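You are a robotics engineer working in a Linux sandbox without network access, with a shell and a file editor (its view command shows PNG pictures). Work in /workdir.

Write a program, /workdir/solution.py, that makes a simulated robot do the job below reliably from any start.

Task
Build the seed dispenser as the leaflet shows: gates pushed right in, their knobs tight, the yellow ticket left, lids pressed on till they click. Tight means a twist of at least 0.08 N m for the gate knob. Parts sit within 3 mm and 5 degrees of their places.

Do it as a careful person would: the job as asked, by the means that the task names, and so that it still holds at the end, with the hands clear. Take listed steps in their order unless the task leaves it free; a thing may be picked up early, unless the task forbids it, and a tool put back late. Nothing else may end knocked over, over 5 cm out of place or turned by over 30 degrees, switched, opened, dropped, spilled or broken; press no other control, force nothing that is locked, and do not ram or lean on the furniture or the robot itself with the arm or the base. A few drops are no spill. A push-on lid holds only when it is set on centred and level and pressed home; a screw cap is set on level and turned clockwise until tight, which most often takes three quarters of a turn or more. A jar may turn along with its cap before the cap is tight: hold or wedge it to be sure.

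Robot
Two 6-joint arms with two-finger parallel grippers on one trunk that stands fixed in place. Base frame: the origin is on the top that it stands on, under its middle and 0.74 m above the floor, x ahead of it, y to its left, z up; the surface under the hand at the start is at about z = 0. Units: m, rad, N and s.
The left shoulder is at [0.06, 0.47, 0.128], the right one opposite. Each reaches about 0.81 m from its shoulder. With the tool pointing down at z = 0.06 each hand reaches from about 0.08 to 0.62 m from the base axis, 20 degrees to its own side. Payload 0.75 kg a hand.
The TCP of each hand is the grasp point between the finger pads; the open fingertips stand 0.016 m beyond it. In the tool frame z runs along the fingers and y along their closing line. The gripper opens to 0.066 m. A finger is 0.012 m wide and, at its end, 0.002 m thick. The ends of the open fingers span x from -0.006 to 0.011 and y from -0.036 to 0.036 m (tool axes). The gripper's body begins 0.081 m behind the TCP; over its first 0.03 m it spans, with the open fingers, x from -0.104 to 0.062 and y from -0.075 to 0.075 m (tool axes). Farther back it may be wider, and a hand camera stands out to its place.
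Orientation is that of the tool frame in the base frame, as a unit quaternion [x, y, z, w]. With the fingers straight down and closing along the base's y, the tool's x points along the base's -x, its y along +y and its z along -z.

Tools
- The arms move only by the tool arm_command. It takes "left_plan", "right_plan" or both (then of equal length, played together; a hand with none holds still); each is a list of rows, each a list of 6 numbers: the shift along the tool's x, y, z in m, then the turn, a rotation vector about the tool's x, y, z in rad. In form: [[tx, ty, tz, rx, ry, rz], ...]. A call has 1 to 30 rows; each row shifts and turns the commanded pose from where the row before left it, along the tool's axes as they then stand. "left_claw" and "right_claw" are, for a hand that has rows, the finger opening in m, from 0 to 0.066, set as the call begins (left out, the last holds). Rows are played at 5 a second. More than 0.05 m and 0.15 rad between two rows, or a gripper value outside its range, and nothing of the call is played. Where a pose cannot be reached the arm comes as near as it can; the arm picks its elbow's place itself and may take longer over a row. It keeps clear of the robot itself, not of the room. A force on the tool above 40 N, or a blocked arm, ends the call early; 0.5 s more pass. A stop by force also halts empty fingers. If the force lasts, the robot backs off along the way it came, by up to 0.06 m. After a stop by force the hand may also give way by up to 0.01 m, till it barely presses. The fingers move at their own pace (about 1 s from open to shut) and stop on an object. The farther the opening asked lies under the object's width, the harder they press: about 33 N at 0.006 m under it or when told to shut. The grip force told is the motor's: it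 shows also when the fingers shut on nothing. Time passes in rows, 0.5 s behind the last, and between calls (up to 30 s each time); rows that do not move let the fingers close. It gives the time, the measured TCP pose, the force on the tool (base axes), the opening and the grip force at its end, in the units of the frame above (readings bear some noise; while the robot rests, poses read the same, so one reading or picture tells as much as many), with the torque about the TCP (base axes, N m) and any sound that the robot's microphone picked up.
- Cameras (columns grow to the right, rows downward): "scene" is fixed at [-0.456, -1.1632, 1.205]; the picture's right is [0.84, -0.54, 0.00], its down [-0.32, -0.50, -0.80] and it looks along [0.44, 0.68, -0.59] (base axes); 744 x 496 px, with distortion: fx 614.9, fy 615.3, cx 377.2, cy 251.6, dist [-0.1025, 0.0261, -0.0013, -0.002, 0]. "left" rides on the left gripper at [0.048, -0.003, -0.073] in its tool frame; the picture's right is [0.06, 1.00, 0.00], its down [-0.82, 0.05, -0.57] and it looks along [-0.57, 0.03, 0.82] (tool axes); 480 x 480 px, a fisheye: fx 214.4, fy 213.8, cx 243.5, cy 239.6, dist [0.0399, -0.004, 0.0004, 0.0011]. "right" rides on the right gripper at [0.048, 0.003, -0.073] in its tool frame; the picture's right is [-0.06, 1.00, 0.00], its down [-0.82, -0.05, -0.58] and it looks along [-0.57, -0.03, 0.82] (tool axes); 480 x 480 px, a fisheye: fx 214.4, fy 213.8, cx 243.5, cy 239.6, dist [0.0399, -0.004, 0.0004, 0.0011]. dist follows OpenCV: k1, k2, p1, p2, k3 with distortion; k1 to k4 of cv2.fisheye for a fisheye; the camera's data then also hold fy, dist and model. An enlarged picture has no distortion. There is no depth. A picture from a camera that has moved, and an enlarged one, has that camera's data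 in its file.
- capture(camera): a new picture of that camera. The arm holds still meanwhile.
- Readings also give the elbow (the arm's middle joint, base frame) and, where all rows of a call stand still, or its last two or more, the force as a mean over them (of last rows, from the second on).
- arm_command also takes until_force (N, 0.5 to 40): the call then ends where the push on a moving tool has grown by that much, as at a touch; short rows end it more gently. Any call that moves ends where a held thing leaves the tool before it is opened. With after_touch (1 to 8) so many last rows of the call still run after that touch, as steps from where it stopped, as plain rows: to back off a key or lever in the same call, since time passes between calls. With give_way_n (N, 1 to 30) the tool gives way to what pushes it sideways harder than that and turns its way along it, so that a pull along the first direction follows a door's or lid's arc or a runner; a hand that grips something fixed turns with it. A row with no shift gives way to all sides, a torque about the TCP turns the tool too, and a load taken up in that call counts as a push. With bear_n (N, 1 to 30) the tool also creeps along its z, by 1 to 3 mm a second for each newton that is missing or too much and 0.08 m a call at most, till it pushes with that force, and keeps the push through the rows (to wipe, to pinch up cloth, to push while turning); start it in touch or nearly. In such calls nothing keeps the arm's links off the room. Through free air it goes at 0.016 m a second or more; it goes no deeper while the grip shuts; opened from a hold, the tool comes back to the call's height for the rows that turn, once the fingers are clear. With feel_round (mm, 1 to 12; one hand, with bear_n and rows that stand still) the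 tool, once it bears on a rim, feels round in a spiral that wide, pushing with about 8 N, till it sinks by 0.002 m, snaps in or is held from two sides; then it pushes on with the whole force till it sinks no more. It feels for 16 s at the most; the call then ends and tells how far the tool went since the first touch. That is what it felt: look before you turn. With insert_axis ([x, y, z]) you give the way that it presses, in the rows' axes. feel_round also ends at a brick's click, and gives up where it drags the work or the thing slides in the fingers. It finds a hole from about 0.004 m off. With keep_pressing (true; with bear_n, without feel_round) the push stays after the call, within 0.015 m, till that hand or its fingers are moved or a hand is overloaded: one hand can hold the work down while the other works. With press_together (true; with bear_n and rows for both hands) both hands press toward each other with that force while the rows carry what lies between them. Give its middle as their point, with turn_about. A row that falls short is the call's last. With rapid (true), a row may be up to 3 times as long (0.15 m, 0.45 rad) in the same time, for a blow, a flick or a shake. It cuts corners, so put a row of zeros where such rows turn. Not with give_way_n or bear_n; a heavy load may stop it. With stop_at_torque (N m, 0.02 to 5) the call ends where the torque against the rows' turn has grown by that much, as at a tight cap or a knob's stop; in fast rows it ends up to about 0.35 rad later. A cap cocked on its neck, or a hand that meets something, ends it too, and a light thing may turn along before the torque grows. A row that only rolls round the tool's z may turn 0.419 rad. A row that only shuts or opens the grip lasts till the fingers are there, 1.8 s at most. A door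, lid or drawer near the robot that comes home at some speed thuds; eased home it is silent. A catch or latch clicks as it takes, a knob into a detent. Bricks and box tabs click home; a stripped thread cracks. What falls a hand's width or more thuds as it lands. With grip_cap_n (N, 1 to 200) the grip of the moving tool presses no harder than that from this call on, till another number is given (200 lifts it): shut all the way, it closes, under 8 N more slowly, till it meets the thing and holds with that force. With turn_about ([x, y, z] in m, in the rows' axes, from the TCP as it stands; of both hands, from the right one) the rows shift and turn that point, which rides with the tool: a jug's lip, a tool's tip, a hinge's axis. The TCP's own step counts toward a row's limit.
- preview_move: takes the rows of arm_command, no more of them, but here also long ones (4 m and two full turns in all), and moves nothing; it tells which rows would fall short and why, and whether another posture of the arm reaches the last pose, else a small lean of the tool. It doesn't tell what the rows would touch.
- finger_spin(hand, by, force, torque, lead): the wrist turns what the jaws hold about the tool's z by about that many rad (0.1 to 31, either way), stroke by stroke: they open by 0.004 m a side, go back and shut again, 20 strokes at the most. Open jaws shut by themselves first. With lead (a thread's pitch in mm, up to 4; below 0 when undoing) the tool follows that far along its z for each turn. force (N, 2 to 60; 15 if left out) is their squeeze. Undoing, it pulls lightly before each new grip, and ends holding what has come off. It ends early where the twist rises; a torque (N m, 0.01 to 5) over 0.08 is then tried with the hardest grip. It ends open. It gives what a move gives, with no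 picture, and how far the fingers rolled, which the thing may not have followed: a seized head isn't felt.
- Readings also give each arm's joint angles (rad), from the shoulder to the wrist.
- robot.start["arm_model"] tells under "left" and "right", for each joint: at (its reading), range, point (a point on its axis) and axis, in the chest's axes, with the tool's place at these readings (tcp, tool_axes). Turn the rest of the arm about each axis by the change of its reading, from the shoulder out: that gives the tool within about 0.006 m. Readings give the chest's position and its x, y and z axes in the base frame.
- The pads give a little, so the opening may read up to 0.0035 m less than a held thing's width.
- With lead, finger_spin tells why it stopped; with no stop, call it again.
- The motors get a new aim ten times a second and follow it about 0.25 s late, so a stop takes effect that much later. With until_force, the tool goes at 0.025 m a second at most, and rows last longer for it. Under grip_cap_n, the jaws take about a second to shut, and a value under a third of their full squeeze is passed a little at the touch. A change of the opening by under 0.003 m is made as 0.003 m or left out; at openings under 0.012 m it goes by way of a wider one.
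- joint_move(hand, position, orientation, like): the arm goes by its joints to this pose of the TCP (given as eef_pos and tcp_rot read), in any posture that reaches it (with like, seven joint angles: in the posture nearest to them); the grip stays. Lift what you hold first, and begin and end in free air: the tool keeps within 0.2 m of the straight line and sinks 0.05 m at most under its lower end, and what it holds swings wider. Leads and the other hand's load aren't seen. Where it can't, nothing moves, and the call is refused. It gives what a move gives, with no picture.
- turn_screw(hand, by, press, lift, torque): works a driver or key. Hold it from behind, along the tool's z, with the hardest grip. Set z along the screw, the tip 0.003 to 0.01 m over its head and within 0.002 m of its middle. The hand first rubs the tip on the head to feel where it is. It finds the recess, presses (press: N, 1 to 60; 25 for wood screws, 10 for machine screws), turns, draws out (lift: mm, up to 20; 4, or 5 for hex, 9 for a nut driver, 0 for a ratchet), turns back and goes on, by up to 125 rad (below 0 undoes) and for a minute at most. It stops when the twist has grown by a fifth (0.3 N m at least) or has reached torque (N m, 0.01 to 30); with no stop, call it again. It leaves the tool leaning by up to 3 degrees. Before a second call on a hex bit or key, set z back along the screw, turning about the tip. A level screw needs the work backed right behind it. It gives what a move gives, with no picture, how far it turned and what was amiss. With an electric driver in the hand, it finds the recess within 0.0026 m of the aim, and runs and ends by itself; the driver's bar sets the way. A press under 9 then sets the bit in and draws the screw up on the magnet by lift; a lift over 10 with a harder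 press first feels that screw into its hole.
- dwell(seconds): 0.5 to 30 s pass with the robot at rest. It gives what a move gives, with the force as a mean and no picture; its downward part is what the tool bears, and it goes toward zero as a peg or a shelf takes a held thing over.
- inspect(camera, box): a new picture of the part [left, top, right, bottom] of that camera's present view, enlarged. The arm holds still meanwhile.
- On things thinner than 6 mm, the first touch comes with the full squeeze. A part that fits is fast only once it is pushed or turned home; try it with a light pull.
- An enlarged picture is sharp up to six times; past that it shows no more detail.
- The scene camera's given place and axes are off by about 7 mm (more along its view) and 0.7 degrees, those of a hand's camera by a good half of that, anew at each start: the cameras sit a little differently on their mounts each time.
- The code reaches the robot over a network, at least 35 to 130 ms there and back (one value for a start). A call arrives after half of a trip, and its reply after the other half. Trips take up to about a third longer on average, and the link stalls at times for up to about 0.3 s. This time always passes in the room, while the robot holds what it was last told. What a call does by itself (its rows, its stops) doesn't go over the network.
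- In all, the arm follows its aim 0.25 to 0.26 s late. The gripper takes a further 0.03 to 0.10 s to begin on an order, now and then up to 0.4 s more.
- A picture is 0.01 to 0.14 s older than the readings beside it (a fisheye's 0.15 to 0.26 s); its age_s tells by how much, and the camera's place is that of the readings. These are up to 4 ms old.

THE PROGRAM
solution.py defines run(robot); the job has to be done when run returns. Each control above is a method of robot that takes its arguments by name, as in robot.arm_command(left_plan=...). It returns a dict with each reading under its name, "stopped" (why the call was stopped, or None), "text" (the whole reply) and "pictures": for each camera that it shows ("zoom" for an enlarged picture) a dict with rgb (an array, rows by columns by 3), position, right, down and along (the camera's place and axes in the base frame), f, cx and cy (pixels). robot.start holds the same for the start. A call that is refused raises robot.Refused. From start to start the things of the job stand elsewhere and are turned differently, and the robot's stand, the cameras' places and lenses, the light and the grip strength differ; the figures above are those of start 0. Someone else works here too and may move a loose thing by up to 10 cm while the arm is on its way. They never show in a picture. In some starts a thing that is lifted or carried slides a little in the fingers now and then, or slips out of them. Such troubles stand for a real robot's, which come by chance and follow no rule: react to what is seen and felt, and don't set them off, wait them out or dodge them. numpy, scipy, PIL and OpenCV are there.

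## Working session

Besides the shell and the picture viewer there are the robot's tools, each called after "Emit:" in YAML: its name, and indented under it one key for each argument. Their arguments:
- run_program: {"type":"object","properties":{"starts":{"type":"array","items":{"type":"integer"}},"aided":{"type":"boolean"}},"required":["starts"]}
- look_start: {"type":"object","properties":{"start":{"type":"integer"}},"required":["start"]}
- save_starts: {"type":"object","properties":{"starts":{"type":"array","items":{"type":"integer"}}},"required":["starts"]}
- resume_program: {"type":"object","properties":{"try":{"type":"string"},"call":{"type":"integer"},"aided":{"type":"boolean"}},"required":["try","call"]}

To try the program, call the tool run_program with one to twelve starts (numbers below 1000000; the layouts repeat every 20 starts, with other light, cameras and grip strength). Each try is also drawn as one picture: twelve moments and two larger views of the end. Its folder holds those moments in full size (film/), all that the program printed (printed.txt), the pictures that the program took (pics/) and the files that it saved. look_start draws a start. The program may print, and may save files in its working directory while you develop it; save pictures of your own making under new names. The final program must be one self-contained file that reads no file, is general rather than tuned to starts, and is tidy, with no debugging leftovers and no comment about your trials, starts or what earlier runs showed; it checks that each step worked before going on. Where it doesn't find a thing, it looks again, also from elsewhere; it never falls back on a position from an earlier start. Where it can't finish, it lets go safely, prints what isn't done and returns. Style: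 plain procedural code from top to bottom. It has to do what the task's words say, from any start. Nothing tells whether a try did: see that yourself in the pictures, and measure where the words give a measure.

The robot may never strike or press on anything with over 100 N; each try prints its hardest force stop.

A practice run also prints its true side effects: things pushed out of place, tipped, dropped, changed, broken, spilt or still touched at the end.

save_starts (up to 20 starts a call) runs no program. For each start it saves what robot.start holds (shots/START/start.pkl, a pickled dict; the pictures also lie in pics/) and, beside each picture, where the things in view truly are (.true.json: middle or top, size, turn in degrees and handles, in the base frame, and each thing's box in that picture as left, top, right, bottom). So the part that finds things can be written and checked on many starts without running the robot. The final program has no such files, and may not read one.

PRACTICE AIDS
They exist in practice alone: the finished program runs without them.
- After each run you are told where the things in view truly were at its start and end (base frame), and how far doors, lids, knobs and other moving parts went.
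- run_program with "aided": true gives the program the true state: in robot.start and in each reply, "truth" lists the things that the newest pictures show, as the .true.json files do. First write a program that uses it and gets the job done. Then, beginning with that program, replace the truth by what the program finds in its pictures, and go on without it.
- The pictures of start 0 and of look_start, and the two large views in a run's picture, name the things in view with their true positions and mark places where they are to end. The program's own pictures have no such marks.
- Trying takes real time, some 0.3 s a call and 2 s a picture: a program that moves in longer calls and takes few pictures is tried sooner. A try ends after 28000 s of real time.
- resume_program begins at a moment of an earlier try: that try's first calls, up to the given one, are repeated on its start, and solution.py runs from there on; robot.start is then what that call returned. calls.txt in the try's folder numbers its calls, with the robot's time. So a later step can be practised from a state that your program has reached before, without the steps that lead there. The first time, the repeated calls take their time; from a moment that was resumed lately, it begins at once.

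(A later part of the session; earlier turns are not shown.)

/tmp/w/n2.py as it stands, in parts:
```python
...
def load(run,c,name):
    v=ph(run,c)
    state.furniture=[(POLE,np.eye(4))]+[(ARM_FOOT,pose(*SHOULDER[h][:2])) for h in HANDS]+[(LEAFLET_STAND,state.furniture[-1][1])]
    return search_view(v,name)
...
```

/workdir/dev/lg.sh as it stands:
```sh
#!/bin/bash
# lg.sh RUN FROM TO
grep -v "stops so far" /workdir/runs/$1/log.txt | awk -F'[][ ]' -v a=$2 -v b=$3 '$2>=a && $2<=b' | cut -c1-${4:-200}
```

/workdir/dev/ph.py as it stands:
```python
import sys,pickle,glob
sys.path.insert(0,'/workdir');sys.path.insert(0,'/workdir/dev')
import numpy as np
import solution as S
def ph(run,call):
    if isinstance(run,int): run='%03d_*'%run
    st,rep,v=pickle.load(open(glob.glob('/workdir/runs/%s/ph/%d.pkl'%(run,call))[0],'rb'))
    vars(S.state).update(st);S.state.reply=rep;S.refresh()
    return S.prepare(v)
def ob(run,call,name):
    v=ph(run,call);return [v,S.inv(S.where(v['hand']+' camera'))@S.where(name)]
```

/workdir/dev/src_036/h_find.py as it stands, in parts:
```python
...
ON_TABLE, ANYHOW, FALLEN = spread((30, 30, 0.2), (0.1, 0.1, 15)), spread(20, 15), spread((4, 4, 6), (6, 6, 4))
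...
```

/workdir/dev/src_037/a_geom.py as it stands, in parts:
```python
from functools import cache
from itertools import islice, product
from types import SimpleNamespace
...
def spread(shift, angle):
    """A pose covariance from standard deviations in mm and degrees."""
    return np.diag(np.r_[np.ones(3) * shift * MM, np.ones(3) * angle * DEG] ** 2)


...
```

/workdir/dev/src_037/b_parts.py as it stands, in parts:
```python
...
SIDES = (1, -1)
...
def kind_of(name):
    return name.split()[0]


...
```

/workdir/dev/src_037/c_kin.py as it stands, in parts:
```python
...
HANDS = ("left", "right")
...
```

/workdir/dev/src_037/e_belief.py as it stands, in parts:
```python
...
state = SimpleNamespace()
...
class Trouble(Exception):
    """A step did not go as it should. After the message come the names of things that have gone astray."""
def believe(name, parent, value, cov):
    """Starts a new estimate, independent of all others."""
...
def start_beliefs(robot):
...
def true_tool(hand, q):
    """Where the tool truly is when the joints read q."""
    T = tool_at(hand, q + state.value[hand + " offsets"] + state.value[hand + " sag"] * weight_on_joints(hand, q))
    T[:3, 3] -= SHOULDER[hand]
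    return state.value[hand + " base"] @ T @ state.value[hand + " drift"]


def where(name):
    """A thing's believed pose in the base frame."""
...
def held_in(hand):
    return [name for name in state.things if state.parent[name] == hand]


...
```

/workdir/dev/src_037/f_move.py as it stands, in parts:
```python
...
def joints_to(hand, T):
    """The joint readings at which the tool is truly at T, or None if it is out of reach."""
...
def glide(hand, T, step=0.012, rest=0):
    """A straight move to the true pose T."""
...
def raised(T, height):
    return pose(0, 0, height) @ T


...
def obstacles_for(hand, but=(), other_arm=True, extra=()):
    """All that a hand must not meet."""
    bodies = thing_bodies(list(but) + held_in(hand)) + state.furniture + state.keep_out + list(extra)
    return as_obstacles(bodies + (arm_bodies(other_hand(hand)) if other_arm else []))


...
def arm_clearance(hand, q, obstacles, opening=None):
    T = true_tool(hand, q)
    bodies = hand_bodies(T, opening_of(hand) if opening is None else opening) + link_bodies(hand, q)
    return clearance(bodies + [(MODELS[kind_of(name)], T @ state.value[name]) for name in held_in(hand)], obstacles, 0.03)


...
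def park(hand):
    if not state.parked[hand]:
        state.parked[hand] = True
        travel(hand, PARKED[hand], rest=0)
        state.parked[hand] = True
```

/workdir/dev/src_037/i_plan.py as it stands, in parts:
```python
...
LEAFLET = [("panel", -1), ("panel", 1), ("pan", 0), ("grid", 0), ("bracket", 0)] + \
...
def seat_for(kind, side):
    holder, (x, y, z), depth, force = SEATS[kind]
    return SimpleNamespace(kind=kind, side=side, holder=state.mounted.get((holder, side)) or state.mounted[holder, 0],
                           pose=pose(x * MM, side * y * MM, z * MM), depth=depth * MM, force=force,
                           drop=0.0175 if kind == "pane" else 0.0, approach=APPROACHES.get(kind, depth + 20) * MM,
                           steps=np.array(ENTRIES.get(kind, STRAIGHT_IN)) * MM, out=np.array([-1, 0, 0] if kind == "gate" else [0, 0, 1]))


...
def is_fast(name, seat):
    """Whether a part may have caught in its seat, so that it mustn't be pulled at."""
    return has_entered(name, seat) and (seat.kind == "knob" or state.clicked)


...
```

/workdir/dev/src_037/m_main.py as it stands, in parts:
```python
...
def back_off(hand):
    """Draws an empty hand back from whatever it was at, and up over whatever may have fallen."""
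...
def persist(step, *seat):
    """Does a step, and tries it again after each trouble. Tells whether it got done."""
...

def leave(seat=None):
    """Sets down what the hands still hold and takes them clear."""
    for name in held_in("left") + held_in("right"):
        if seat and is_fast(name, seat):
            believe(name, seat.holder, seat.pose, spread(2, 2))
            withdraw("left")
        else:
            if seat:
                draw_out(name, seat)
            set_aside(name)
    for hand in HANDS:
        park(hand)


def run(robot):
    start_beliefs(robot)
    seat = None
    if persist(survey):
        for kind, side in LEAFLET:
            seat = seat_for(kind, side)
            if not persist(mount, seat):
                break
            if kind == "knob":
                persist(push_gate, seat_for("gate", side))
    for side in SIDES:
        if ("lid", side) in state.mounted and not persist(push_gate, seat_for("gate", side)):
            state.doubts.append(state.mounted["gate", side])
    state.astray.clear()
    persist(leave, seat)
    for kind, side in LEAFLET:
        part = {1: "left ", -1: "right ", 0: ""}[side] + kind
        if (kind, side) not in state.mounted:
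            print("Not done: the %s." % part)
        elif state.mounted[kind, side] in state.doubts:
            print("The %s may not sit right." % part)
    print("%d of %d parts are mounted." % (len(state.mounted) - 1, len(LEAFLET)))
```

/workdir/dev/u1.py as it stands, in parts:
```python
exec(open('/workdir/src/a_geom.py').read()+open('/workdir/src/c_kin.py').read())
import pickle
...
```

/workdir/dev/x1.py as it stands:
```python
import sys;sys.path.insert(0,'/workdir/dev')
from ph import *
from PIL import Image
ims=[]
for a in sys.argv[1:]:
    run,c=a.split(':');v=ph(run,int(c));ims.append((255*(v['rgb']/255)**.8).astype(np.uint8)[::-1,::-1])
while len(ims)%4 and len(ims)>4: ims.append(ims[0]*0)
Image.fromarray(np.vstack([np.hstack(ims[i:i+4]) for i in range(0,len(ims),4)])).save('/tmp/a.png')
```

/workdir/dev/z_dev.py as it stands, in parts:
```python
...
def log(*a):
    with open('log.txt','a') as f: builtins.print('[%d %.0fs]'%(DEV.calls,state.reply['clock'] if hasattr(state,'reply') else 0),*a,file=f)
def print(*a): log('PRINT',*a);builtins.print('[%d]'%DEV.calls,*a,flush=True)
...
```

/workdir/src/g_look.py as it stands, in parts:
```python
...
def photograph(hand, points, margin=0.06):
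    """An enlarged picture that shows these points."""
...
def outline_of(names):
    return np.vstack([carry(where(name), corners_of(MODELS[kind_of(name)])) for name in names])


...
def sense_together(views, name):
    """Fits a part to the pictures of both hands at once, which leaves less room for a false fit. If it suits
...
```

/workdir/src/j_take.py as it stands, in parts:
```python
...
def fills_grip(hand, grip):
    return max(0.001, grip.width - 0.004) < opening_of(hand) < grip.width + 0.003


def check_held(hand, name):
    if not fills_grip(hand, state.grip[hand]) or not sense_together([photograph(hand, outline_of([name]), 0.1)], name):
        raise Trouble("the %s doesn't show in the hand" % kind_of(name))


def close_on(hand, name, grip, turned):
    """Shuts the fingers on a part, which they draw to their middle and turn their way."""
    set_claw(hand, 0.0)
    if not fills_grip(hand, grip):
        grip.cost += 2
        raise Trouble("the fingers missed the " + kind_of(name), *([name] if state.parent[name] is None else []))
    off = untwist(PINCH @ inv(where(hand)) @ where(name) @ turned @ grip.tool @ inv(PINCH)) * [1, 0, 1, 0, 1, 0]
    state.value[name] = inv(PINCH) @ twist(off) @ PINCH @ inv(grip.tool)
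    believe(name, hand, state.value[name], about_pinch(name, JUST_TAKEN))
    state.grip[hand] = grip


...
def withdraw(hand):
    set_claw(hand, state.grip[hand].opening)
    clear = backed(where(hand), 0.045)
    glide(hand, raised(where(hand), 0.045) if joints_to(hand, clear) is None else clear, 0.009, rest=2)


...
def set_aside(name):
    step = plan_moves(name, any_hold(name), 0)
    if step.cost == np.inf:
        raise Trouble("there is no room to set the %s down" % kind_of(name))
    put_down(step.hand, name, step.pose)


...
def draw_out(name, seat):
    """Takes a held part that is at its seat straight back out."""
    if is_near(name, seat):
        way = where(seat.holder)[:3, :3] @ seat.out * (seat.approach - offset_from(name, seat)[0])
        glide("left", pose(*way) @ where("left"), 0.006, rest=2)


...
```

```bash
cd /workdir; for s in 7 8 0; do echo == $s; grep -n "PRINT\|DROPPED\|TRUTH\|FOUND\|FACING" runs/037_start$s/log.txt | grep -v "Not done" | cut -d: -f2- | cut -c1-150 | awk '{k=$0; sub(/^\[[^]]*\]/,"",k); if(k!=p) print; p=k}' | tail -22; done
```

```text
== 7
[390 536s] FOUND spout 1 [ 369. -202.    0.    0.    0.  -26.]
[391 536s] TRUTH spout 1 [ 364. -200.   32.] tilt 0 yaw -116 [{'centre': [0.358, -0.202, 0.032], 'yaw': -117.0, 'tilt': 0}]
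[405 563s] DROPPED spout 1 from [322. -22.  55.   1.  -1.   0.] opening 0.0577
[408 566s] PRINT Trouble: forced drop of spout 1.
[422 600s] FOUND spout 1 [ 414.   10.   54. -122.    0. -155.]
[423 600s] TRUTH spout 1 [430. -13.  37.] tilt 121 yaw -244 [{'centre': [0.425, -0.014, 0.038], 'yaw': -64.0, 'tilt': 122}]
[796 1138s] GATE TRUTH out 1.0
[811 1156s] GATE TRUTH out 0.0
[849 1211s] DROPPED knob 2 from [265.  82. 118.  -0.  -1. -44.] opening 0.0347
[852 1214s] PRINT Trouble: forced drop of knob 2.
[866 1242s] FOUND knob 2 [207.  71.  12.  90.   3. 122.]
[867 1242s] TRUTH knob 2 [215.  76.  12.] tilt 90 yaw 32 []
[1035 1539s] PRINT Trouble: the hopper is not where it was.
[1045 1567s] FOUND hopper 1 [ 517. -147.    0.    0.   -0.   -1.]
[1046 1567s] TRUTH hopper 1 [ 512. -147.   58.] tilt 0 yaw -91 [{'centre': [0.506, -0.149, 0.058], 'yaw': -92.0, 'tilt': 0}]
[1124 1680s] DROPPED hopper 2 from [476. -47. 148.   3.  -1. -14.] opening 0.0123
[1124 1680s] PRINT Trouble: the right arm can't reach where it has to.
[1136 1710s] FOUND hopper 2 [ 506. -124.   30.   90.   -0.   27.]
[1137 1710s] TRUTH hopper 2 [ 527. -177.   30.] tilt 90 yaw -63 [{'centre': [0.52, -0.18, 0.029], 'yaw': 23.0, 'tilt': 90}]
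[1150 1737s] PRINT Trouble: the hopper doesn't show in the hand.
[1243 1855s] PRINT 12 of 16 parts are mounted.
[1243 1855s] PRINT END mounted 12 real 3299 cpu 333
== 8
[915 1381s] TRUTH knob 1 [624. 152.  12.] tilt 90 yaw -91 []
[915 1381s] PRINT Trouble: no hand can take the knob.
[930 1457s] FOUND knob 1 [668. 165.  12. -62. -41. 159.]
[931 1457s] TRUTH knob 1 [667. 156.  16.] tilt 68 yaw 69 []
[931 1457s] PRINT Trouble: no hand can take the knob.
[1063 1992s] FOUND knob 1 [ 429.  457.   33.  156.   88. -115.]
[1064 1992s] TRUTH knob 1 [429. 467.  33.] tilt 92 yaw -205 []
[1067 2007s] PRINT Trouble: the knob is not where it was.
[1087 2060s] FOUND knob 1 [ 391.  402.   33.  169.   82. -103.]
[1088 2060s] TRUTH knob 1 [391. 412.  32.] tilt 97 yaw -192 []
[1090 2073s] PRINT Trouble: the knob is not where it was.
[1106 2108s] FOUND knob 1 [ 393.  461.   33.  170.   89. -102.]
[1107 2108s] TRUTH knob 1 [393. 471.  33.] tilt 91 yaw -191 []
[1109 2119s] PRINT Trouble: the knob is not where it was.
[1130 2176s] FOUND knob 1 [ 403.  478.   32. -180.   82.   88.]
[1131 2176s] TRUTH knob 1 [403. 469.  30.] tilt 98 yaw -1 []
[1133 2189s] PRINT Trouble: the knob is not where it was.
[1160 2270s] FOUND knob 1 [ 435.  458.   30. -175.   89.  -87.]
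[1161 2270s] TRUTH knob 1 [435. 467.  30.] tilt 91 yaw -177 []
[1163 2282s] PRINT Trouble: the knob is not where it was.
[1164 2288s] PRINT 10 of 16 parts are mounted.
[1164 2288s] PRINT END mounted 10 real 3744 cpu 628
== 0
[1348 2074s] FOUND lid 1 [198.  -8.  11.  31.  -1.  24.]
[1349 2074s] TRUTH lid 1 [200. -13.  20.] tilt 31 yaw -66 []
[1359 2090s] PRINT Trouble: the fingers missed the lid.
[1373 2113s] FOUND lid 1 [198.  -8.  10.  31.  -1.  24.]
[1374 2113s] TRUTH lid 1 [200. -13.  20.] tilt 31 yaw -65 []
[1385 2129s] PRINT Trouble: the fingers missed the lid.
[1399 2152s] FOUND lid 1 [198.  -7.  10.  31.  -1.  24.]
[1400 2152s] TRUTH lid 1 [200. -12.  20.] tilt 31 yaw -66 []
[1411 2168s] PRINT Trouble: the fingers missed the lid.
[1425 2191s] FOUND lid 1 [ 197.   -5.   10.  -31.    1. -156.]
[1426 2191s] TRUTH lid 1 [200. -11.  20.] tilt 31 yaw -246 []
[1438 2208s] PRINT Trouble: the fingers missed the lid.
[1452 2233s] FOUND lid 1 [ 197.   -3.   10.  -31.    1. -156.]
[1453 2233s] TRUTH lid 1 [200.  -9.  20.] tilt 31 yaw -245 []
[1465 2251s] PRINT Trouble: the fingers missed the lid.
[1479 2276s] FOUND lid 1 [ 197.   -1.   10.  -31.    1. -156.]
[1480 2276s] TRUTH lid 1 [199.  -7.  20.] tilt 31 yaw -245 []
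[1492 2294s] PRINT Trouble: the fingers missed the lid.
[1494 2294s] GATE TRUTH out 0.2
[1499 2303s] GATE TRUTH out 0.1
[1500 2310s] PRINT 15 of 16 parts are mounted.
[1500 2310s] PRINT END mounted 15 real 3948 cpu 410
```

```bash
cd /workdir; dev/lg.sh 037_start7 1137 1156 190 | head -24; dev/lg.sh 037_start8 845 935 170 | grep -v accept | head -40; dev/lg.sh 037_start0 1349 1360 170 | head; for r in 7:1140:1152 0:1345:1358 8:845:915; do IFS=: read s a b <<< $r; ls runs/037_start$s/ph | sed 's/.pkl//' | sort -n | awk -v a=$a -v b=$b '$1>=a && $1<=b' | tr '\n' ' '; echo; done
```

```text
[1137 1710s]    > capture taken
[1137 1710s] TRUTH hopper 2 [ 527. -177.   30.] tilt 90 yaw -63 [{'centre': [0.52, -0.18, 0.029], 'yaw': 23.0, 'tilt': 90}]
[1137 1710s] STEP hopper 1
[1137 1710s]   PLAN hopper 2 15.4 right grip [0. 0. 8.] yaw 90 tilt 90 False cpu 309
[1137 1710s] GRASP right hopper 2 grip [0. 0. 8.] yaw 90 tilt 90 [ 506. -124.   30.   90.   -0.   27.]
[1140 1728s]   accept #598 r hopper 2 m=0.34 n=1464 d [ 0.2 -0.4 -0.   0.   0.2  0.3] sd [1.5 1.4 1.5 0.6 0.7 0.6]
[1142 1729s]   accept #599 r hopper 2 m=0.32 n=1254 d [-0.4 -0.2 -0.  -0.1 -0.2 -0.2] sd [0.9 0.9 0.8 0.6 0.5 0.4]
[1148 1735s]   opening 39.2 grip 26.8
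[1150 1737s] PRINT Trouble: the hopper doesn't show in the hand.
[1150 1737s] RECOVER {'left': ([], 0.0661), 'right': (['hopper 2'], 0.0392)} set()
[1150 1737s] CHECKPOINT trouble call 1150 real 3105 cpu 310
[1154 1742s] STEP hopper 1
[1154 1742s]   PLAN hopper 2 10.7 right held False cpu 311
[1154 1742s] PUT right hopper 2 [ 187.   67.   29.   90.    0. -120.]
[845 1179s]     mv go -6.9 aside [-52.9 -40.5   0. ] turn [ -0.7  -0.8 -24.4] F [0.2, -0.5, -3.2] M [-0.09, -0.08, 0.0] e [-0.1 -1.5 -1.1  0.2  0.4  0.2] op 35.0
[845 1179s] DROPPED knob 1 from [305. 116. 143.  -0.  -1. -24.] opening 0.035
[846 1180s]     mv go 22.1 aside [-53.3 -40.1   0. ] turn [ -0.7  -0.8 -24.5] F [0.4, -0.3, -2.4] M [-0.13, -0.03, -0.01] e [-0.1 -1.5 -1.3  0.2  0.6  0.2] op 35.0
[847 1181s]     mv go 24.5 aside [-53.7 -39.7   0. ] turn [ -0.7  -0.6 -24.4] F [-0.9, 0.2, -2.5] M [-0.07, -0.11, 0.02] e [-0.1 -1.5 -0.9  0.  -0.   0.2] op 0.0
[848 1182s]     mv go 24.8 aside [-53.6 -39.8   0. ] turn [ -0.7  -0.7 -24.4] F [-0.7, 0.2, -3.2] M [-0.07, -0.05, -0.02] e [-0.1 -1.5 -0.8  0.1  0.   0.2] op 0.0
[848 1182s] PRINT Trouble: forced drop of knob 1.
[848 1182s] RECOVER {'left': (['knob 1'], 0.0), 'right': ([], 0.0414)} set()
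[848 1182s] CHECKPOINT trouble call 848 real 2146 cpu 162
[849 1183s]     mv go 24.8 aside [-53.5 -39.5   0. ] turn [ -0.6  -0.8 -24.4] F [-0.2, 1.2, -0.6] M [-0.08, 0.01, -0.03] e [-0.  -0.7 -0.5  0.1  0.1  0. ] op 0.0
[850 1184s]     mv go 25.0 aside [-53.4 -39.5   0. ] turn [ -0.6  -0.8 -24.4] F [0.1, 0.9, -0.6] M [-0.04, -0.01, -0.02] e [-0.  -0.8 -0.4  0.1  0.1  0. ] op 0.0
[855 1190s] FIND AGAIN knob 1 [305. 117.   0.   0.   0. -24.]
[857 1193s] STRAY #489 knob 1 [305. 117. -24.] 0.12 ['0.60/0.39 [229.  63.  10.] [-20. -11. -44.]', '0.60/0.39 [229.  63.  10.] [-12.  20.  41.]', '0.60/0.39 [229.  63.  
[859 1199s] STRAY #491 knob 1 [229.  63. -24.] 0.04 ['0.37/0.15 [242.  38.  14.] [120. -19. 170.]', '0.37/0.15 [220.  40.  17.] [ 123.   30. -162.]', '0.37/0.15 [242.  38
[859 1199s] EXAMINE False
[861 1208s]   NO MATCH #493 l ['rack', 'ticket 1'] (np.float64(0.28), 459)
[861 1208s]   NO MATCH #494 l ['hopper 2'] (np.float64(0.26), 166)
[861 1208s]   NO MATCH #495 l ['hopper 1'] (np.float64(0.19), 632)
[861 1208s] STRAY #498 knob 1 [305. 117. -24.] 0.12 ['0.29/0.07 [229.  64.   9.] [   3.   -5. -125.]', '0.29/0.07 [229.  64.   9.] [ -5.  -3. -35.]', '0.29/0.07 [229.  64
[863 1214s] STRAY #505 knob 1 [175. 117. -24.] 0.12 ['0.34/0.13 [229.  65.  10.] [  1.  -5. -80.]', '0.34/0.13 [229.  65.  10.] [-5. -1. 10.]', '0.34/0.13 [229.  65.  10.
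[866 1224s] STRAY #512 knob 1 [305. -13. -24.] 0.12 ['0.29/0.06 [ 273. -121.   13.] [-180.   90.  176.]', '0.24/0.02 [228.  68.  11.] [ 8. -1. 21.]', '0.24/0.02 [228.  68
[869 1234s]   NO MATCH #514 l ['rack', 'ticket 1'] (np.float64(0.16), 95)
[869 1234s]   NO MATCH #515 l ['hopper 2'] (np.float64(0.31), 241)
[869 1234s]   NO MATCH #516 l ['hopper 1'] (np.float64(0.29), 437)
[869 1234s] STRAY #519 knob 1 [305. 247. -24.] 0.12 ['0.10/-0.01 [351. 200.  17.] [172.  89. -31.]', '0.09/-0.01 [352. 199.  17.] [ -2.  88. -25.]', '0.11/-0.01 [351. 132
[871 1240s]   NO MATCH #521 l ['rack', 'ticket 1'] (0.0, 0)
[871 1240s]   NO MATCH #523 l ['hopper 1'] (np.float64(0.09), 127)
[871 1240s] STRAY #526 knob 1 [435. 117. -24.] 0.12 ['0.41/0.17 [343. 120.  11.] [-175.   88.  -85.]', '0.40/0.13 [342. 120.  11.] [  6.  89. -85.]', '0.00/-0.06 [361. 17
[874 1252s] STRAY #528 knob 1 [343. 120. -24.] 0.04 ['0.47/0.41 [344. 118.  14.] [ -12.  -13. -137.]', '0.47/0.41 [343. 117.  14.] [  9. -15. 149.]', '0.47/0.41 [344. 120
[876 1259s] STRAY #529 knob 1 [343. 120. -24.] 0.04 ['0.48/0.42 [341. 131.  15.] [ -10.  -16. -147.]', '0.48/0.42 [341. 130.  15.] [18.  7. 69.]', '0.46/0.40 [345. 103.  
[876 1259s] EXAMINE True
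[876 1259s] FOUND knob 1 [ 338.  131.    6.  -10.  -16. -147.]
[876 1259s] CHECKPOINT found knob 1 call 876 real 2257 cpu 195
[877 1259s]    > capture taken
[877 1259s] TRUTH knob 1 [341. 131.  15.] tilt 19 yaw -236 []
[877 1259s] STEP knob 1
[877 1259s]   PLAN knob 1 7.6 left grip [-4.  0. 13.] yaw 0 tilt 60 False cpu 200
[877 1259s] GRASP left knob 1 grip [-4.  0. 13.] yaw 0 tilt 60 [ 338.  131.    6.  -10.  -16. -147.]
[879 1272s]   NO MATCH #531 l ['knob 1'] (np.float64(0.33), 114)
[879 1272s] PRINT Trouble: the knob is not where it was.
[879 1272s] RECOVER {'left': ([], 0.042), 'right': ([], 0.0659)} {'knob 1'}
[1349 2074s]    > capture taken
[1349 2074s] TRUTH lid 1 [200. -13.  20.] tilt 31 yaw -66 []
[1349 2074s] STEP lid 1
[1349 2074s]   PLAN lid 1 3.0 right grip [ 0.  0. 18.] yaw 0 tilt 10 False cpu 365
[1349 2074s] GRASP right lid 1 grip [ 0.  0. 18.] yaw 0 tilt 10 [198.  -8.  11.  31.  -1.  24.]
[1351 2082s]   accept #695 r lid 1 m=0.56 n=188 d [-0.  -0.2  0.4 -0.4  1.   0.1] sd [1.5 1.5 1.3 0.8 0.9 0.7]
[1353 2084s]   accept #696 r lid 1 m=0.58 n=158 d [-0.2  0.   0.1 -0.   0.  -0. ] sd [0.8 0.7 0.5 0.6 0.5 0.4]
[1359 2090s] PRINT Trouble: the fingers missed the lid.
[1359 2090s] RECOVER {'left': ([], 0.024), 'right': ([], 0.0)} {'lid 1'}
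[1359 2090s] CHECKPOINT trouble call 1359 real 3682 cpu 365
1140 1142 1150 
1346 1348 1351 1353 
857 859 861 863 866 869 871 874 876 879 889 891 893 895 897 900 902 905 908 910 912 914 
```

```bash
cd /workdir; python dev/x1.py 037_start7:1142 037_start7:1150 037_start0:1348 037_start0:1351 037_start8:857 037_start8:871 037_start8:874 037_start8:876; python -c "
from PIL import Image
im=Image.open('/tmp/a.png');im.resize((1600,800),Image.LANCZOS).save('/tmp/a.png')"
```

```text
(no output)
```

View /tmp/a.png

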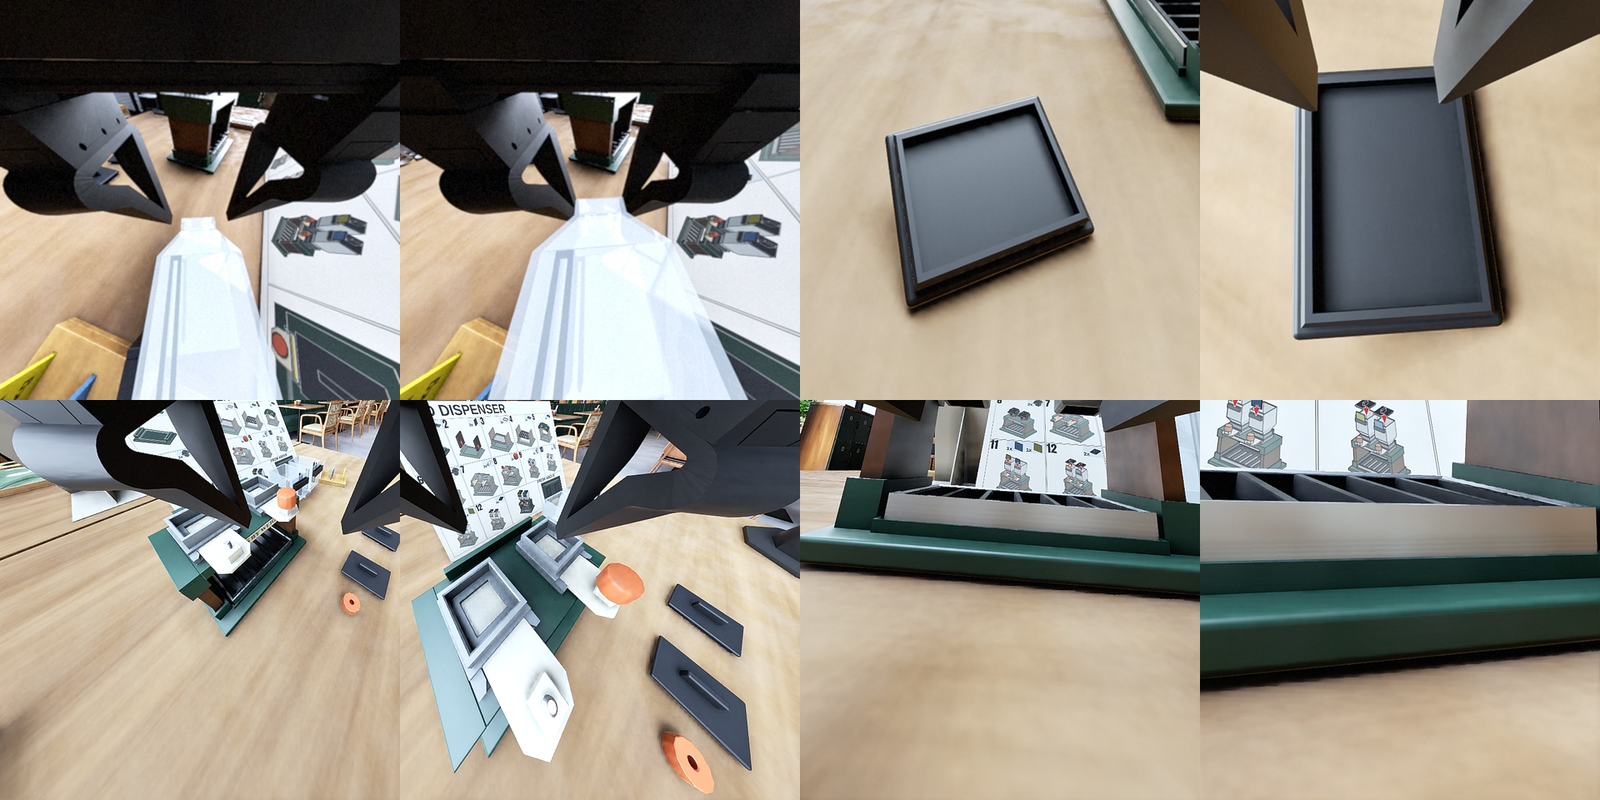

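```bash
cd /workdir; cat > /tmp/w/s1.py <<'E'
import re,glob
tot=0
for d in sorted(glob.glob('/workdir/runs/0[23]*')):
    try: L=open(d+'/log.txt').read().split('\n')
    except Exception: continue
    if not L[0].startswith('[') or int(L[0][1:].split()[0])>30: continue
    n=0;ev=[];name=''
    for l in L:
        if ' GRASP ' in l: n+=1;name=' '.join(l.split()[3:5])
        if 'PRINT' in l and 'left the tool' in l: ev.append('%s#%d@%s'%(name,n,l.split()[1][:-1]))
    tot+=1
    if ev: print(d.split('/')[-1],'grasps',n,ev)
print(tot)
E
python /tmp/w/s1.py
```

```text
030_start6 grasps 18 ['left hopper#18@1063s']
030_start9 grasps 7 ['left panel#2@138s']
032_start15 grasps 11 ['left gate#10@562s']
032_start16 grasps 8 ['left spout#8@446s']
032_start17 grasps 7 ['left spout#6@386s']
032_start18 grasps 8 ['left spout#8@452s']
032_start19 grasps 2 ['left panel#2@153s']
032_start20 grasps 27 ['left pan#3@190s']
032_start23 grasps 6 ['left spout#6@347s']
033_start47 grasps 11 ['left grid#4@248s', 'left spout#8@402s']
034_start1 grasps 17 ['left bracket#3@215s']
034_start6 grasps 17 ['left spout#6@349s']
035_start65 grasps 33 ['left bracket#6@353s']
035_start69 grasps 31 ['left panel#1@96s', 'left panel#3@190s', 'left hopper#18@1248s']
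037_start1 grasps 17 ['right spout#9@572s']
037_start6 grasps 34 ['left bracket#7@446s', 'left hopper#25@1619s']
037_start9 grasps 15 ['left grid#5@312s']
78
```

```bash
cd /workdir; for s in 0 5 6 7; do grep -B5 -A0 "hopper is not where" runs/037_start$s/log.txt | cut -c1-150; grep -A60 "hopper is not where" runs/037_start$s/log.txt | grep "FIND AGAIN\|FOUND" | head -4; echo; done; grep -h "GATE TRUTH\|PUSH GATE\|PULL\|LOOK gate.*" runs/037_start[2-6]/log.txt | awk '/PULL/{on=1} /PUSH GATE/{on=1} on' | grep -A4 "GATE TRUTH" | grep -v "^--" | cut -c1-60 | tr '\n' '|' | sed 's/ \+/ /g; s/\[[0-9]* [0-9]*s\]//g; s/ aside[^|]*//g' | cut -c1-2500
```

```text
[900 1297s] STEP hopper -1
[900 1297s]   PLAN hopper 1 3.2 right grip [  0.   0. 103.] yaw 0 tilt 0 False cpu 160
[900 1297s]   PLAN hopper 2 2.5 left grip [  0.   0. 105.] yaw 0 tilt 30 True cpu 160
[900 1297s] GRASP left hopper 2 grip [  0.   0. 105.] yaw 0 tilt 30 [416. -12.   0.   0.  -0.   1.]
[903 1303s]   NO MATCH #469 l ['hopper 2'] (np.float64(0.16), 1209)
[903 1303s] PRINT Trouble: the hopper is not where it was.
--
[950 1415s] STEP hopper -1
[950 1415s]   PLAN hopper 1 3.2 right grip [  0.   0. 103.] yaw 0 tilt 0 False cpu 217
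[950 1415s]   PLAN hopper 2 7.1 right grip [  0.   0. 104.] yaw -180 tilt 20 False cpu 217
[950 1415s] GRASP right hopper 1 grip [  0.   0. 103.] yaw 0 tilt 0 [ 404. -104.    0.    0.   -0.   -3.]
[952 1431s]   NO MATCH #498 r ['hopper 1'] (np.float64(0.06), 1553)
[952 1431s] PRINT Trouble: the hopper is not where it was.
[908 1309s] FIND AGAIN hopper 2 [416. -12.   0.   0.  -0.   1.]
[915 1339s] FOUND hopper 2 [412. -14.   2.   0.   6.   9.]
[942 1386s] FIND AGAIN hopper 2 [286.   2.   0.   0.   0. -12.]
[949 1415s] FOUND hopper 2 [304. -73.  30.  -0. -79.  66.]

[979 1320s] CHECKPOINT done hopper -1 call 979 real 2477 cpu 149
[979 1320s] STEP hopper 1
[979 1320s]   PLAN hopper 2 6.1 right grip [  8. -28. 106.] yaw 0 tilt 20 False cpu 150
[980 1328s] GRASP right hopper 2 grip [  8. -28. 106.] yaw 0 tilt 20 [494. -60.   0.   0.  -0.   1.]
[982 1331s]   NO MATCH #505 r ['hopper 2'] (np.float64(0.08), 1236)
[982 1331s] PRINT Trouble: the hopper is not where it was.
[989 1339s] FIND AGAIN hopper 2 [494. -60.   0.   0.  -0.   1.]
[995 1364s] FOUND hopper 2 [480. -41.   0.   0.  -0.  13.]

[1074 1515s] CHECKPOINT done hopper -1 call 1074 real 2714 cpu 204
[1074 1515s] STEP hopper 1
[1074 1515s]   PLAN hopper 2 4.0 right grip [  0.   0. 104.] yaw 0 tilt 20 False cpu 204
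[1075 1522s] GRASP right hopper 2 grip [  0.   0. 104.] yaw 0 tilt 20 [496. -68.  -0.   0.  -0.   8.]
[1077 1526s]   NO MATCH #575 r ['hopper 2'] (np.float64(0.15), 1233)
[1077 1526s] PRINT Trouble: the hopper is not where it was.
[1082 1531s] FIND AGAIN hopper 2 [496. -68.  -0.   0.  -0.   8.]
[1088 1556s] FOUND hopper 2 [503. -68.   0.   0.  -0.   1.]
[1131 1629s] FIND AGAIN hopper 2 [284.  63.   0.   0.   0.  30.]

[1031 1530s] STEP hopper -1
[1031 1530s]   PLAN hopper 1 5.9 right grip [  0.   0. 104.] yaw 0 tilt 10 False cpu 243
[1031 1530s]   PLAN hopper 2 6.3 right grip [  0.   0. 105.] yaw 0 tilt 30 False cpu 243
[1033 1535s] GRASP right hopper 1 grip [  0.   0. 104.] yaw 0 tilt 10 [ 511. -141.    0.    0.   -0.  -18.]
[1035 1539s]   NO MATCH #538 r ['hopper 1'] (np.float64(0.19), 1395)
[1035 1539s] PRINT Trouble: the hopper is not where it was.
[1039 1544s] FIND AGAIN hopper 1 [ 511. -141.    0.    0.   -0.  -18.]
[1045 1567s] FOUND hopper 1 [ 517. -147.    0.    0.   -0.   -1.]

 GATE TRUTH out 1.0| PUSH GATE -1| LOOK gate 2 True go 1.5| LOOK gate 2 True go 0.2| GATE TRUTH out -0.0| PULL 2.6| GATE TRUTH out -0.0| PUSH GATE 1| LOOK gate 1 True go 0.8| GATE TRUTH out -0.0| GATE TRUTH out 0.1| PUSH GATE -1| LOOK gate 2 True go 0.2| GATE TRUTH out 0.1| LOOK gate 2 True go 81.4| LOOK gate 2 True go 69.6| LOOK gate 2 True go 44.0| LOOK gate 2 True go 0.3| GATE TRUTH out 0.1| PUSH GATE -1| LOOK gate 2 True go 0.7| GATE TRUTH out 0.1| PULL 1.8| GATE TRUTH out 1.0| PUSH GATE 1| LOOK gate 1 True go 0.4| GATE TRUTH out 1.0| GATE TRUTH out 0.1| PUSH GATE -1| LOOK gate 2 True go 0.0| GATE TRUTH out 0.1| LOOK gate 1 True go 82.0| LOOK gate 1 True go 69.2| LOOK gate 1 True go 43.3| LOOK gate 1 True go -0.3| GATE TRUTH out 1.0| PUSH GATE -1| LOOK gate 1 True go 2.5| LOOK gate 1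 True go 1.4| LOOK gate 1 True go 1.4| GATE TRUTH out 0.1| PULL 2.5| GATE TRUTH out 0.1| PUSH GATE 1| LOOK gate 2 True go -0.3| GATE TRUTH out 0.1| GATE TRUTH out 0.1| PUSH GATE -1| LOOK gate 1 True go 0.4| GATE TRUTH out 0.1| LOOK gate 2 True go 79.7| LOOK gate 2 True go 70.8| LOOK gate 2 True go 45.3| LOOK gate 2 True go -0.3| GATE TRUTH out 3.0| PUSH GATE -1| LOOK gate 2 True go 3.5| LOOK gate 2 True go 0.1| GATE TRUTH out 0.0| PULL 1.2| GATE TRUTH out 1.1| PUSH GATE 1| LOOK gate 1 True go 1.4| LOOK gate 1 True go 0.1| GATE TRUTH out 0.0| GATE TRUTH out 0.1| PUSH GATE -1| LOOK gate 2 True go 0.4| GATE TRUTH out 0.1| LOOK gate 1 True go 80.7| LOOK gate 1 True go 70.2| LOOK gate 1 True go 44.9| LOOK gate 1 True go -1.1| GATE TRUTH out 0.9| PUSH GATE -1| LOOK gate 1 True go 2.7| LOOK gate 1 True go 1.2| GATE TRUTH out -0.1| PULL 7.0| GATE TRUTH out 4.9| PUSH GATE 1| LOOK gate 2 False go 0.0| LOOK gate 2 True go 0.7| GATE TRUTH out -0.1| GATE TRUTH out -0.1| PUSH GATE -1| LOOK gate 1 True go 1.2| LOOK gate 1 True go 1.0| GATE TRUTH out -0.1|
```

```bash
cd /workdir; python - <<'E'
import pickle,numpy as np
np.set_printoptions(precision=2,suppress=True,linewidth=200)
M=pickle.load(open('/workdir/runs/037_start1/moves.pkl','rb'))
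for c,h,q0,q,aim,F,Mo in M:
    if h=='left' and c in (386,534,700,800,844,847,848,1100,1125,1130): print(c,q)
E
dev/lg.sh 037_start1 843 848 150 | grep -v accept | tail -5;  dev/lg.sh 037_start1 1125 1130 150 | tail -5
```

```text
386 [ 1.23  0.74  0.61 -0.52  1.64  1.3 ]
534 [ 1.06  0.46  1.18 -0.14  1.47  1.16]
800 [1.01 0.5  1.12 0.   1.55 1.09]
844 [0.86 0.87 0.55 0.37 2.06 1.09]
848 [0.85 0.87 0.54 0.4  2.07 1.09]
[847 1075s]   LOOK gate 1 True go 36.0 aside [ 0.  -1.1 -1.2] turn [ 1.9 -3.1  0.5]
[848 1077s]     mv go 35.3 aside [ 0.   0.  -1.6] turn [ 0.9 -1.5  0.9] F [4.7, -5.2, 7.3] M [0.01, -0.2, 0.03] e [ 0.1 -2.7  2.  -0.  -0.9 -0.8] op 1
[848 1077s] PRINT Trouble: the left arm can't reach where it has to.
[848 1077s] RECOVER {'left': (['gate 1'], 0.015), 'right': ([], 0.066)} set()
[848 1077s] CHECKPOINT trouble call 848 real 2240 cpu 189
[1130 1382s] STEP gate -1
[1130 1382s] ENTER gate 1 True go 21.8 aside [ 0.  -0.9  0.8] turn [ 2.7 -1.2  1.7]
[1130 1382s] PRINT Trouble: the left arm can't reach where it has to.
[1130 1382s] RECOVER {'left': (['gate 1'], 0.015), 'right': ([], 0.066)} set()
[1130 1382s] CHECKPOINT trouble call 1130 real 2949 cpu 243
```

```bash
cd /workdir; python - <<'E'
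p='/workdir/src/j_take.py';s=open(p).read()
old=s[s.index('def check_held'):s.index('def close_on')]
new='''def check_held(hand, name):
    """Makes sure that a part is still in the fingers, and looks how it lies in them."""
    if not fills_grip(hand, state.grip[hand]):
        raise Trouble("the %s has left the fingers" % kind_of(name))
    sense_together([photograph(hand, outline_of([name]), 0.1)], name)


'''
open(p,'w').write(s.replace(old,new))
p='/workdir/src/m_main.py';s=open(p).read()
old=s[s.index('def leave'):s.index('    for kind, side in LEAFLET:\n        part')]
new='''def empty_hands(seat):
    """Sets down what the hands still hold."""
    for name in held_in("left") + held_in("right"):
        if seat and is_fast(name, seat):
            believe(name, seat.holder, seat.pose, spread(2, 2))
            withdraw("left")
        else:
            if seat:
                draw_out(name, seat)
            set_aside(name)


def leave():
    """Takes the hands clear. What they couldn't set down is lowered onto whatever lies below."""
    for hand in HANDS:
        for name in held_in(hand):
            lower = [joints_to(hand, raised(where(hand), -depth)) for depth in np.arange(0.003, 0.4, 0.003)]
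            free = list(takewhile(lambda q: q is not None and arm_clearance(hand, q, obstacles_for(hand)) > 0, lower))
            if free:
                glide(hand, true_tool(hand, free[-1]), 0.006, rest=2)
            believe(name, None, where(name), ANYHOW)
            back_off(hand)
        park(hand)


def run(robot):
    start_beliefs(robot)
    seat = None
    if persist(survey):
        for kind, side in LEAFLET:
            seat = seat_for(kind, side)
            if not persist(mount, seat):
                break
            if kind == "knob":
                persist(push_gate, seat_for("gate", side))
    state.astray.clear()
    if persist(empty_hands, seat):
        for side in SIDES:
            if ("knob", side) in state.mounted and not persist(push_gate, seat_for("gate", side)):
                state.doubts.append(state.mounted["gate", side])
    state.astray.clear()
    persist(leave)
'''
open(p,'w').write(s.replace(old,new))
p='/workdir/src/a_geom.py';s=open(p).read()
open(p,'w').write(s.replace("import islice, product","import islice, product, takewhile"))
E
dev/build.sh; python dev/unused.py; sed -n 60,146p src/h_find.py; for r in 030_start9 032_start19 035_start69; do grep -h "FOUND panel\|left the tool" runs/$r/log.txt | grep -v "   >" | cut -c1-110; done; tail -3 runs/032_start19/calls.txt; ls runs/032_start19
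```

```text
unused []
def search(names, around, turns, attempt=0):
    """Looks for things of one kind near a pose, and tells which of them it didn't find."""
    kind, names, reach = kind_of(names[0]), list(names), 0.12
    model = merge([(MODELS[kind], np.eye(4))] + [(MODELS[kind_of(inner)], U) for inner, U in CONTENTS.get(kind, ())])
    view = look_over(around[:3, 3], reach + 0.5 * radius_of(MODELS[kind]), model["high"][2], attempt)
    if view is None:
        return names
    anchor(view)
    believe("probe", None, around, spread(0.01, 0.01))
    doubt = np.sqrt(np.diag(relative("probe", view["hand"] + " camera")[1]))
    cov = spread((3, 3, 0.7 + doubt[2] / MM), (0.3 + doubt[3] / DEG, 0.3 + doubt[4] / DEG, 3))
    for found in guesses(view, model, around, reach, turns, cov, ()):
        if not names or found["match"] < LIKENESS[kind] - 0.1 or overlaps(model, found["pose"], ()):
            continue
        close = photograph(view["hand"], carry(found["pose"], corners_of(model)))
        again = fit_in(close, model, found["pose"], cov, blockers_for(close, model, found["pose"], ()))
        if again["match"] > LIKENESS[kind] and again["count"] > 40:
            name = names.pop(0)
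            enter(name, again["pose"])
            accept(close, name, again, spread(0.4, 0.3), middle_of(model))
    return names


def outward_from(around):
    """A pose, twice, and then poses all over the table, the nearest first."""
    shifts = sorted(product(np.arange(-4, 5) * 0.13, np.arange(-7, 8) * 0.13), key=np.linalg.norm)
    poses = [pose(*shift) @ around for shift in shifts[1:]]
    return [around, around] + [T for T in poses if 0.02 < T[0, 3] < 0.72 and abs(T[1, 3] - 0.08) < 0.55]


def find(names, around, turns):
    """Searches outward from a pose until these things of one kind are found."""
    for attempt, T in enumerate(outward_from(around)):
        if names:
            names = search(names, T, turns if attempt == 0 else min(90, 2 * turns), attempt if attempt < 2 else 0)
    if names:
        raise Trouble("can't find the " + kind_of(names[0]))


def find_leaflet():
    """The leaflet's stand behind the parts, which the arms have to keep clear of."""
    around = pose(*where("foot")[:2, 3]) @ pose(0.16, -0.2)
    for T in viewpoints("right", carry(around, (0.06, 0, 0.1)), 0.4, 50)[:12:3]:
        travel("right", T)
        view = photograph("right", carry(around, corners_of(LEAFLET_STAND)))
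        for found in guesses(view, LEAFLET_STAND, around, 0.1, 20, spread((4, 4, 3), (0.5, 1, 2)), ())[:1]:
            if convinces(found):
                return state.furniture.append((LEAFLET_STAND, found["pose"]))
    raise Trouble("can't find the leaflet")


def sort_tickets():
    """Tells the tickets apart by their colour: the yellow one goes to the left."""
    def yellowness(name):
        face = np.array([(0, y, z) for y in range(-16, 17, 4) for z in (30, 35, 40)]) * MM
        pixels = project(view, carry(inv(where(view["hand"] + " camera")) @ where(name), face))
        columns, rows = np.rint(pixels).astype(int).clip(0, 479).T
        return np.median(view["tone"][rows, columns] @ [1, 0, -1])

    view = look_over(where("rack")[:3, 3], 0.08, 0.06, 1)
    if view is None or not sense(view, with_contents("rack")):
        raise Trouble("the tickets don't show", "rack")
    state.tickets = dict(zip((-1, 1), sorted(("ticket 1", "ticket 2"), key=yellowness)))


def survey():
    """Calibrates both hands and finds every part."""
    state.keep_out = [(build_model([box(100, 750, -380, 380, 0, 125), box(270, 750, 380, 620, 0, 125),
                                   box(600, 900, -400, 200, 0, 260)], spacing=500), np.eye(4))]
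    for hand in HANDS:
        park(hand)
        calibrate_fingers(hand)
    if "foot" not in state.things:
        find(["foot"], pose(0.4, 0.12), 15)
    for kind, (x, y, yaw, turns) in SEARCH.items():
        if kind == "spout" and state.furniture[-1][0] is not LEAFLET_STAND:
            park("left")
            view = look_over(where("foot")[:3, 3] - [0.05, 0, 0], 0.17, 0.03, hand="right")
            if view is not None:
                anchor(view)
            find_leaflet()
        names = [kind + " 1", kind + " 2"] if kind in ("gate", "spout", "hopper", "lid", "knob") else [kind]
        find([name for name in names if name not in state.things], pose(*where("foot")[:2, 3]) @ pose(x, y, 0, yaw), turns)
    state.keep_out = []
    sort_tickets()


[111 138s] PRINT panel: the left arm was stopped: stopped in row 6 (left hand): the held thing left the tool; 
[120 153s] PRINT Trouble: the left arm was stopped: stopped in row 4 (left hand): the held thing left the tool
[76 96s] PRINT Trouble: the left arm was stopped: stopped in row 8 (left hand): the held thing left the tool; 
[91 118s] FOUND panel 2 [429. 468.   7.   1.  -0.  -3.]
[147 190s] PRINT Trouble: the left arm was stopped: stopped in row 7 (left hand): the held thing left the tool
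[162 214s] FOUND panel 1 [429. 517.  11.   1.  -0.  -4.]
[905 1248s] PRINT Trouble: the left arm was stopped: stopped in row 5 (left hand): the held thing left the too
403 573.0 s inspect
404 577.4 s arm_command
405 581.2 s arm_command
calls.txt
ck
film
film.png
log.txt
moves.pkl
ov
ph
pics
printed.txt
solution.py
```

```bash
cd /workdir; ls runs/032_start19/film runs/030_start9/film | head -40 | tr '\n' ' '; grep -v accept runs/032_start19/log.txt | awk -F'[][ ]' '$2>=116 && $2<=128' | cut -c1-150 | head -12; python - <<'E'
from PIL import Image
import glob
ims=[Image.open(sorted(glob.glob('/workdir/runs/%s/film/*'%r))[-1]).convert('RGB') for r in('032_start19','030_start9')]
print([i.size for i in ims])
W=sum(i.size[0] for i in ims);o=Image.new('RGB',(W,ims[0].size[1]));x=0
for i in ims: o.paste(i,(x,0));x+=i.size[0]
o.save('/tmp/a.png')
E
```

```text
runs/030_start9/film: 00_0s.png 01_17s.png 02_37s.png 03_63s.png 04_83s.png 05_104s.png 06_128s.png 07_155s.png 08_187s.png 09_235s.png 10_277s.png 11_326s.png  runs/032_start19/film: 00_0s.png 01_25s.png 02_54s.png 03_81s.png 04_109s.png 05_142s.png 06_194s.png 07_247s.png 08_310s.png 09_385s.png 10_476s.png 11_581s.png [117 149s]   opening 11.2 grip 27.7
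[119 151s]   in hand [-1.3  0.1 -1.9  0.  -0.2  0.1]
[119 151s] CHECKPOINT holding panel 1 call 119 real 207 cpu 13
[120 151s]    > arm_command stopped in row 4 (left hand): the held thing left the tool; the commanded pose is now the measured one
[120 153s] PRINT Trouble: the left arm was stopped: stopped in row 4 (left hand): the held thing left the tool; the commanded pose is now the measured
[120 153s] RECOVER {'left': (['panel 1'], 0.0), 'right': ([], 0.066)} set()
[120 153s] CHECKPOINT trouble call 120 real 210 cpu 13
[122 155s]     mv go 37.2 aside [ 30.6 174.9   0. ] turn [ 0.  -0.1 -4.6] F [-1.4, 0.3, 1.1] M [-0.01, -0.01, -0.05] e [-0.  -0.2 -0.2  0.   0.1  0. ]
[128 163s]   guesses ['0.40/1.0@382,382,-2', '0.39/1.0@521,285,83', '0.38/0.9@520,278,-94', '0.32/0.9@532,240,7', '0.29/0.9@540,246,20', '0.29/1.0@548
[(640, 400), (640, 400)]
```

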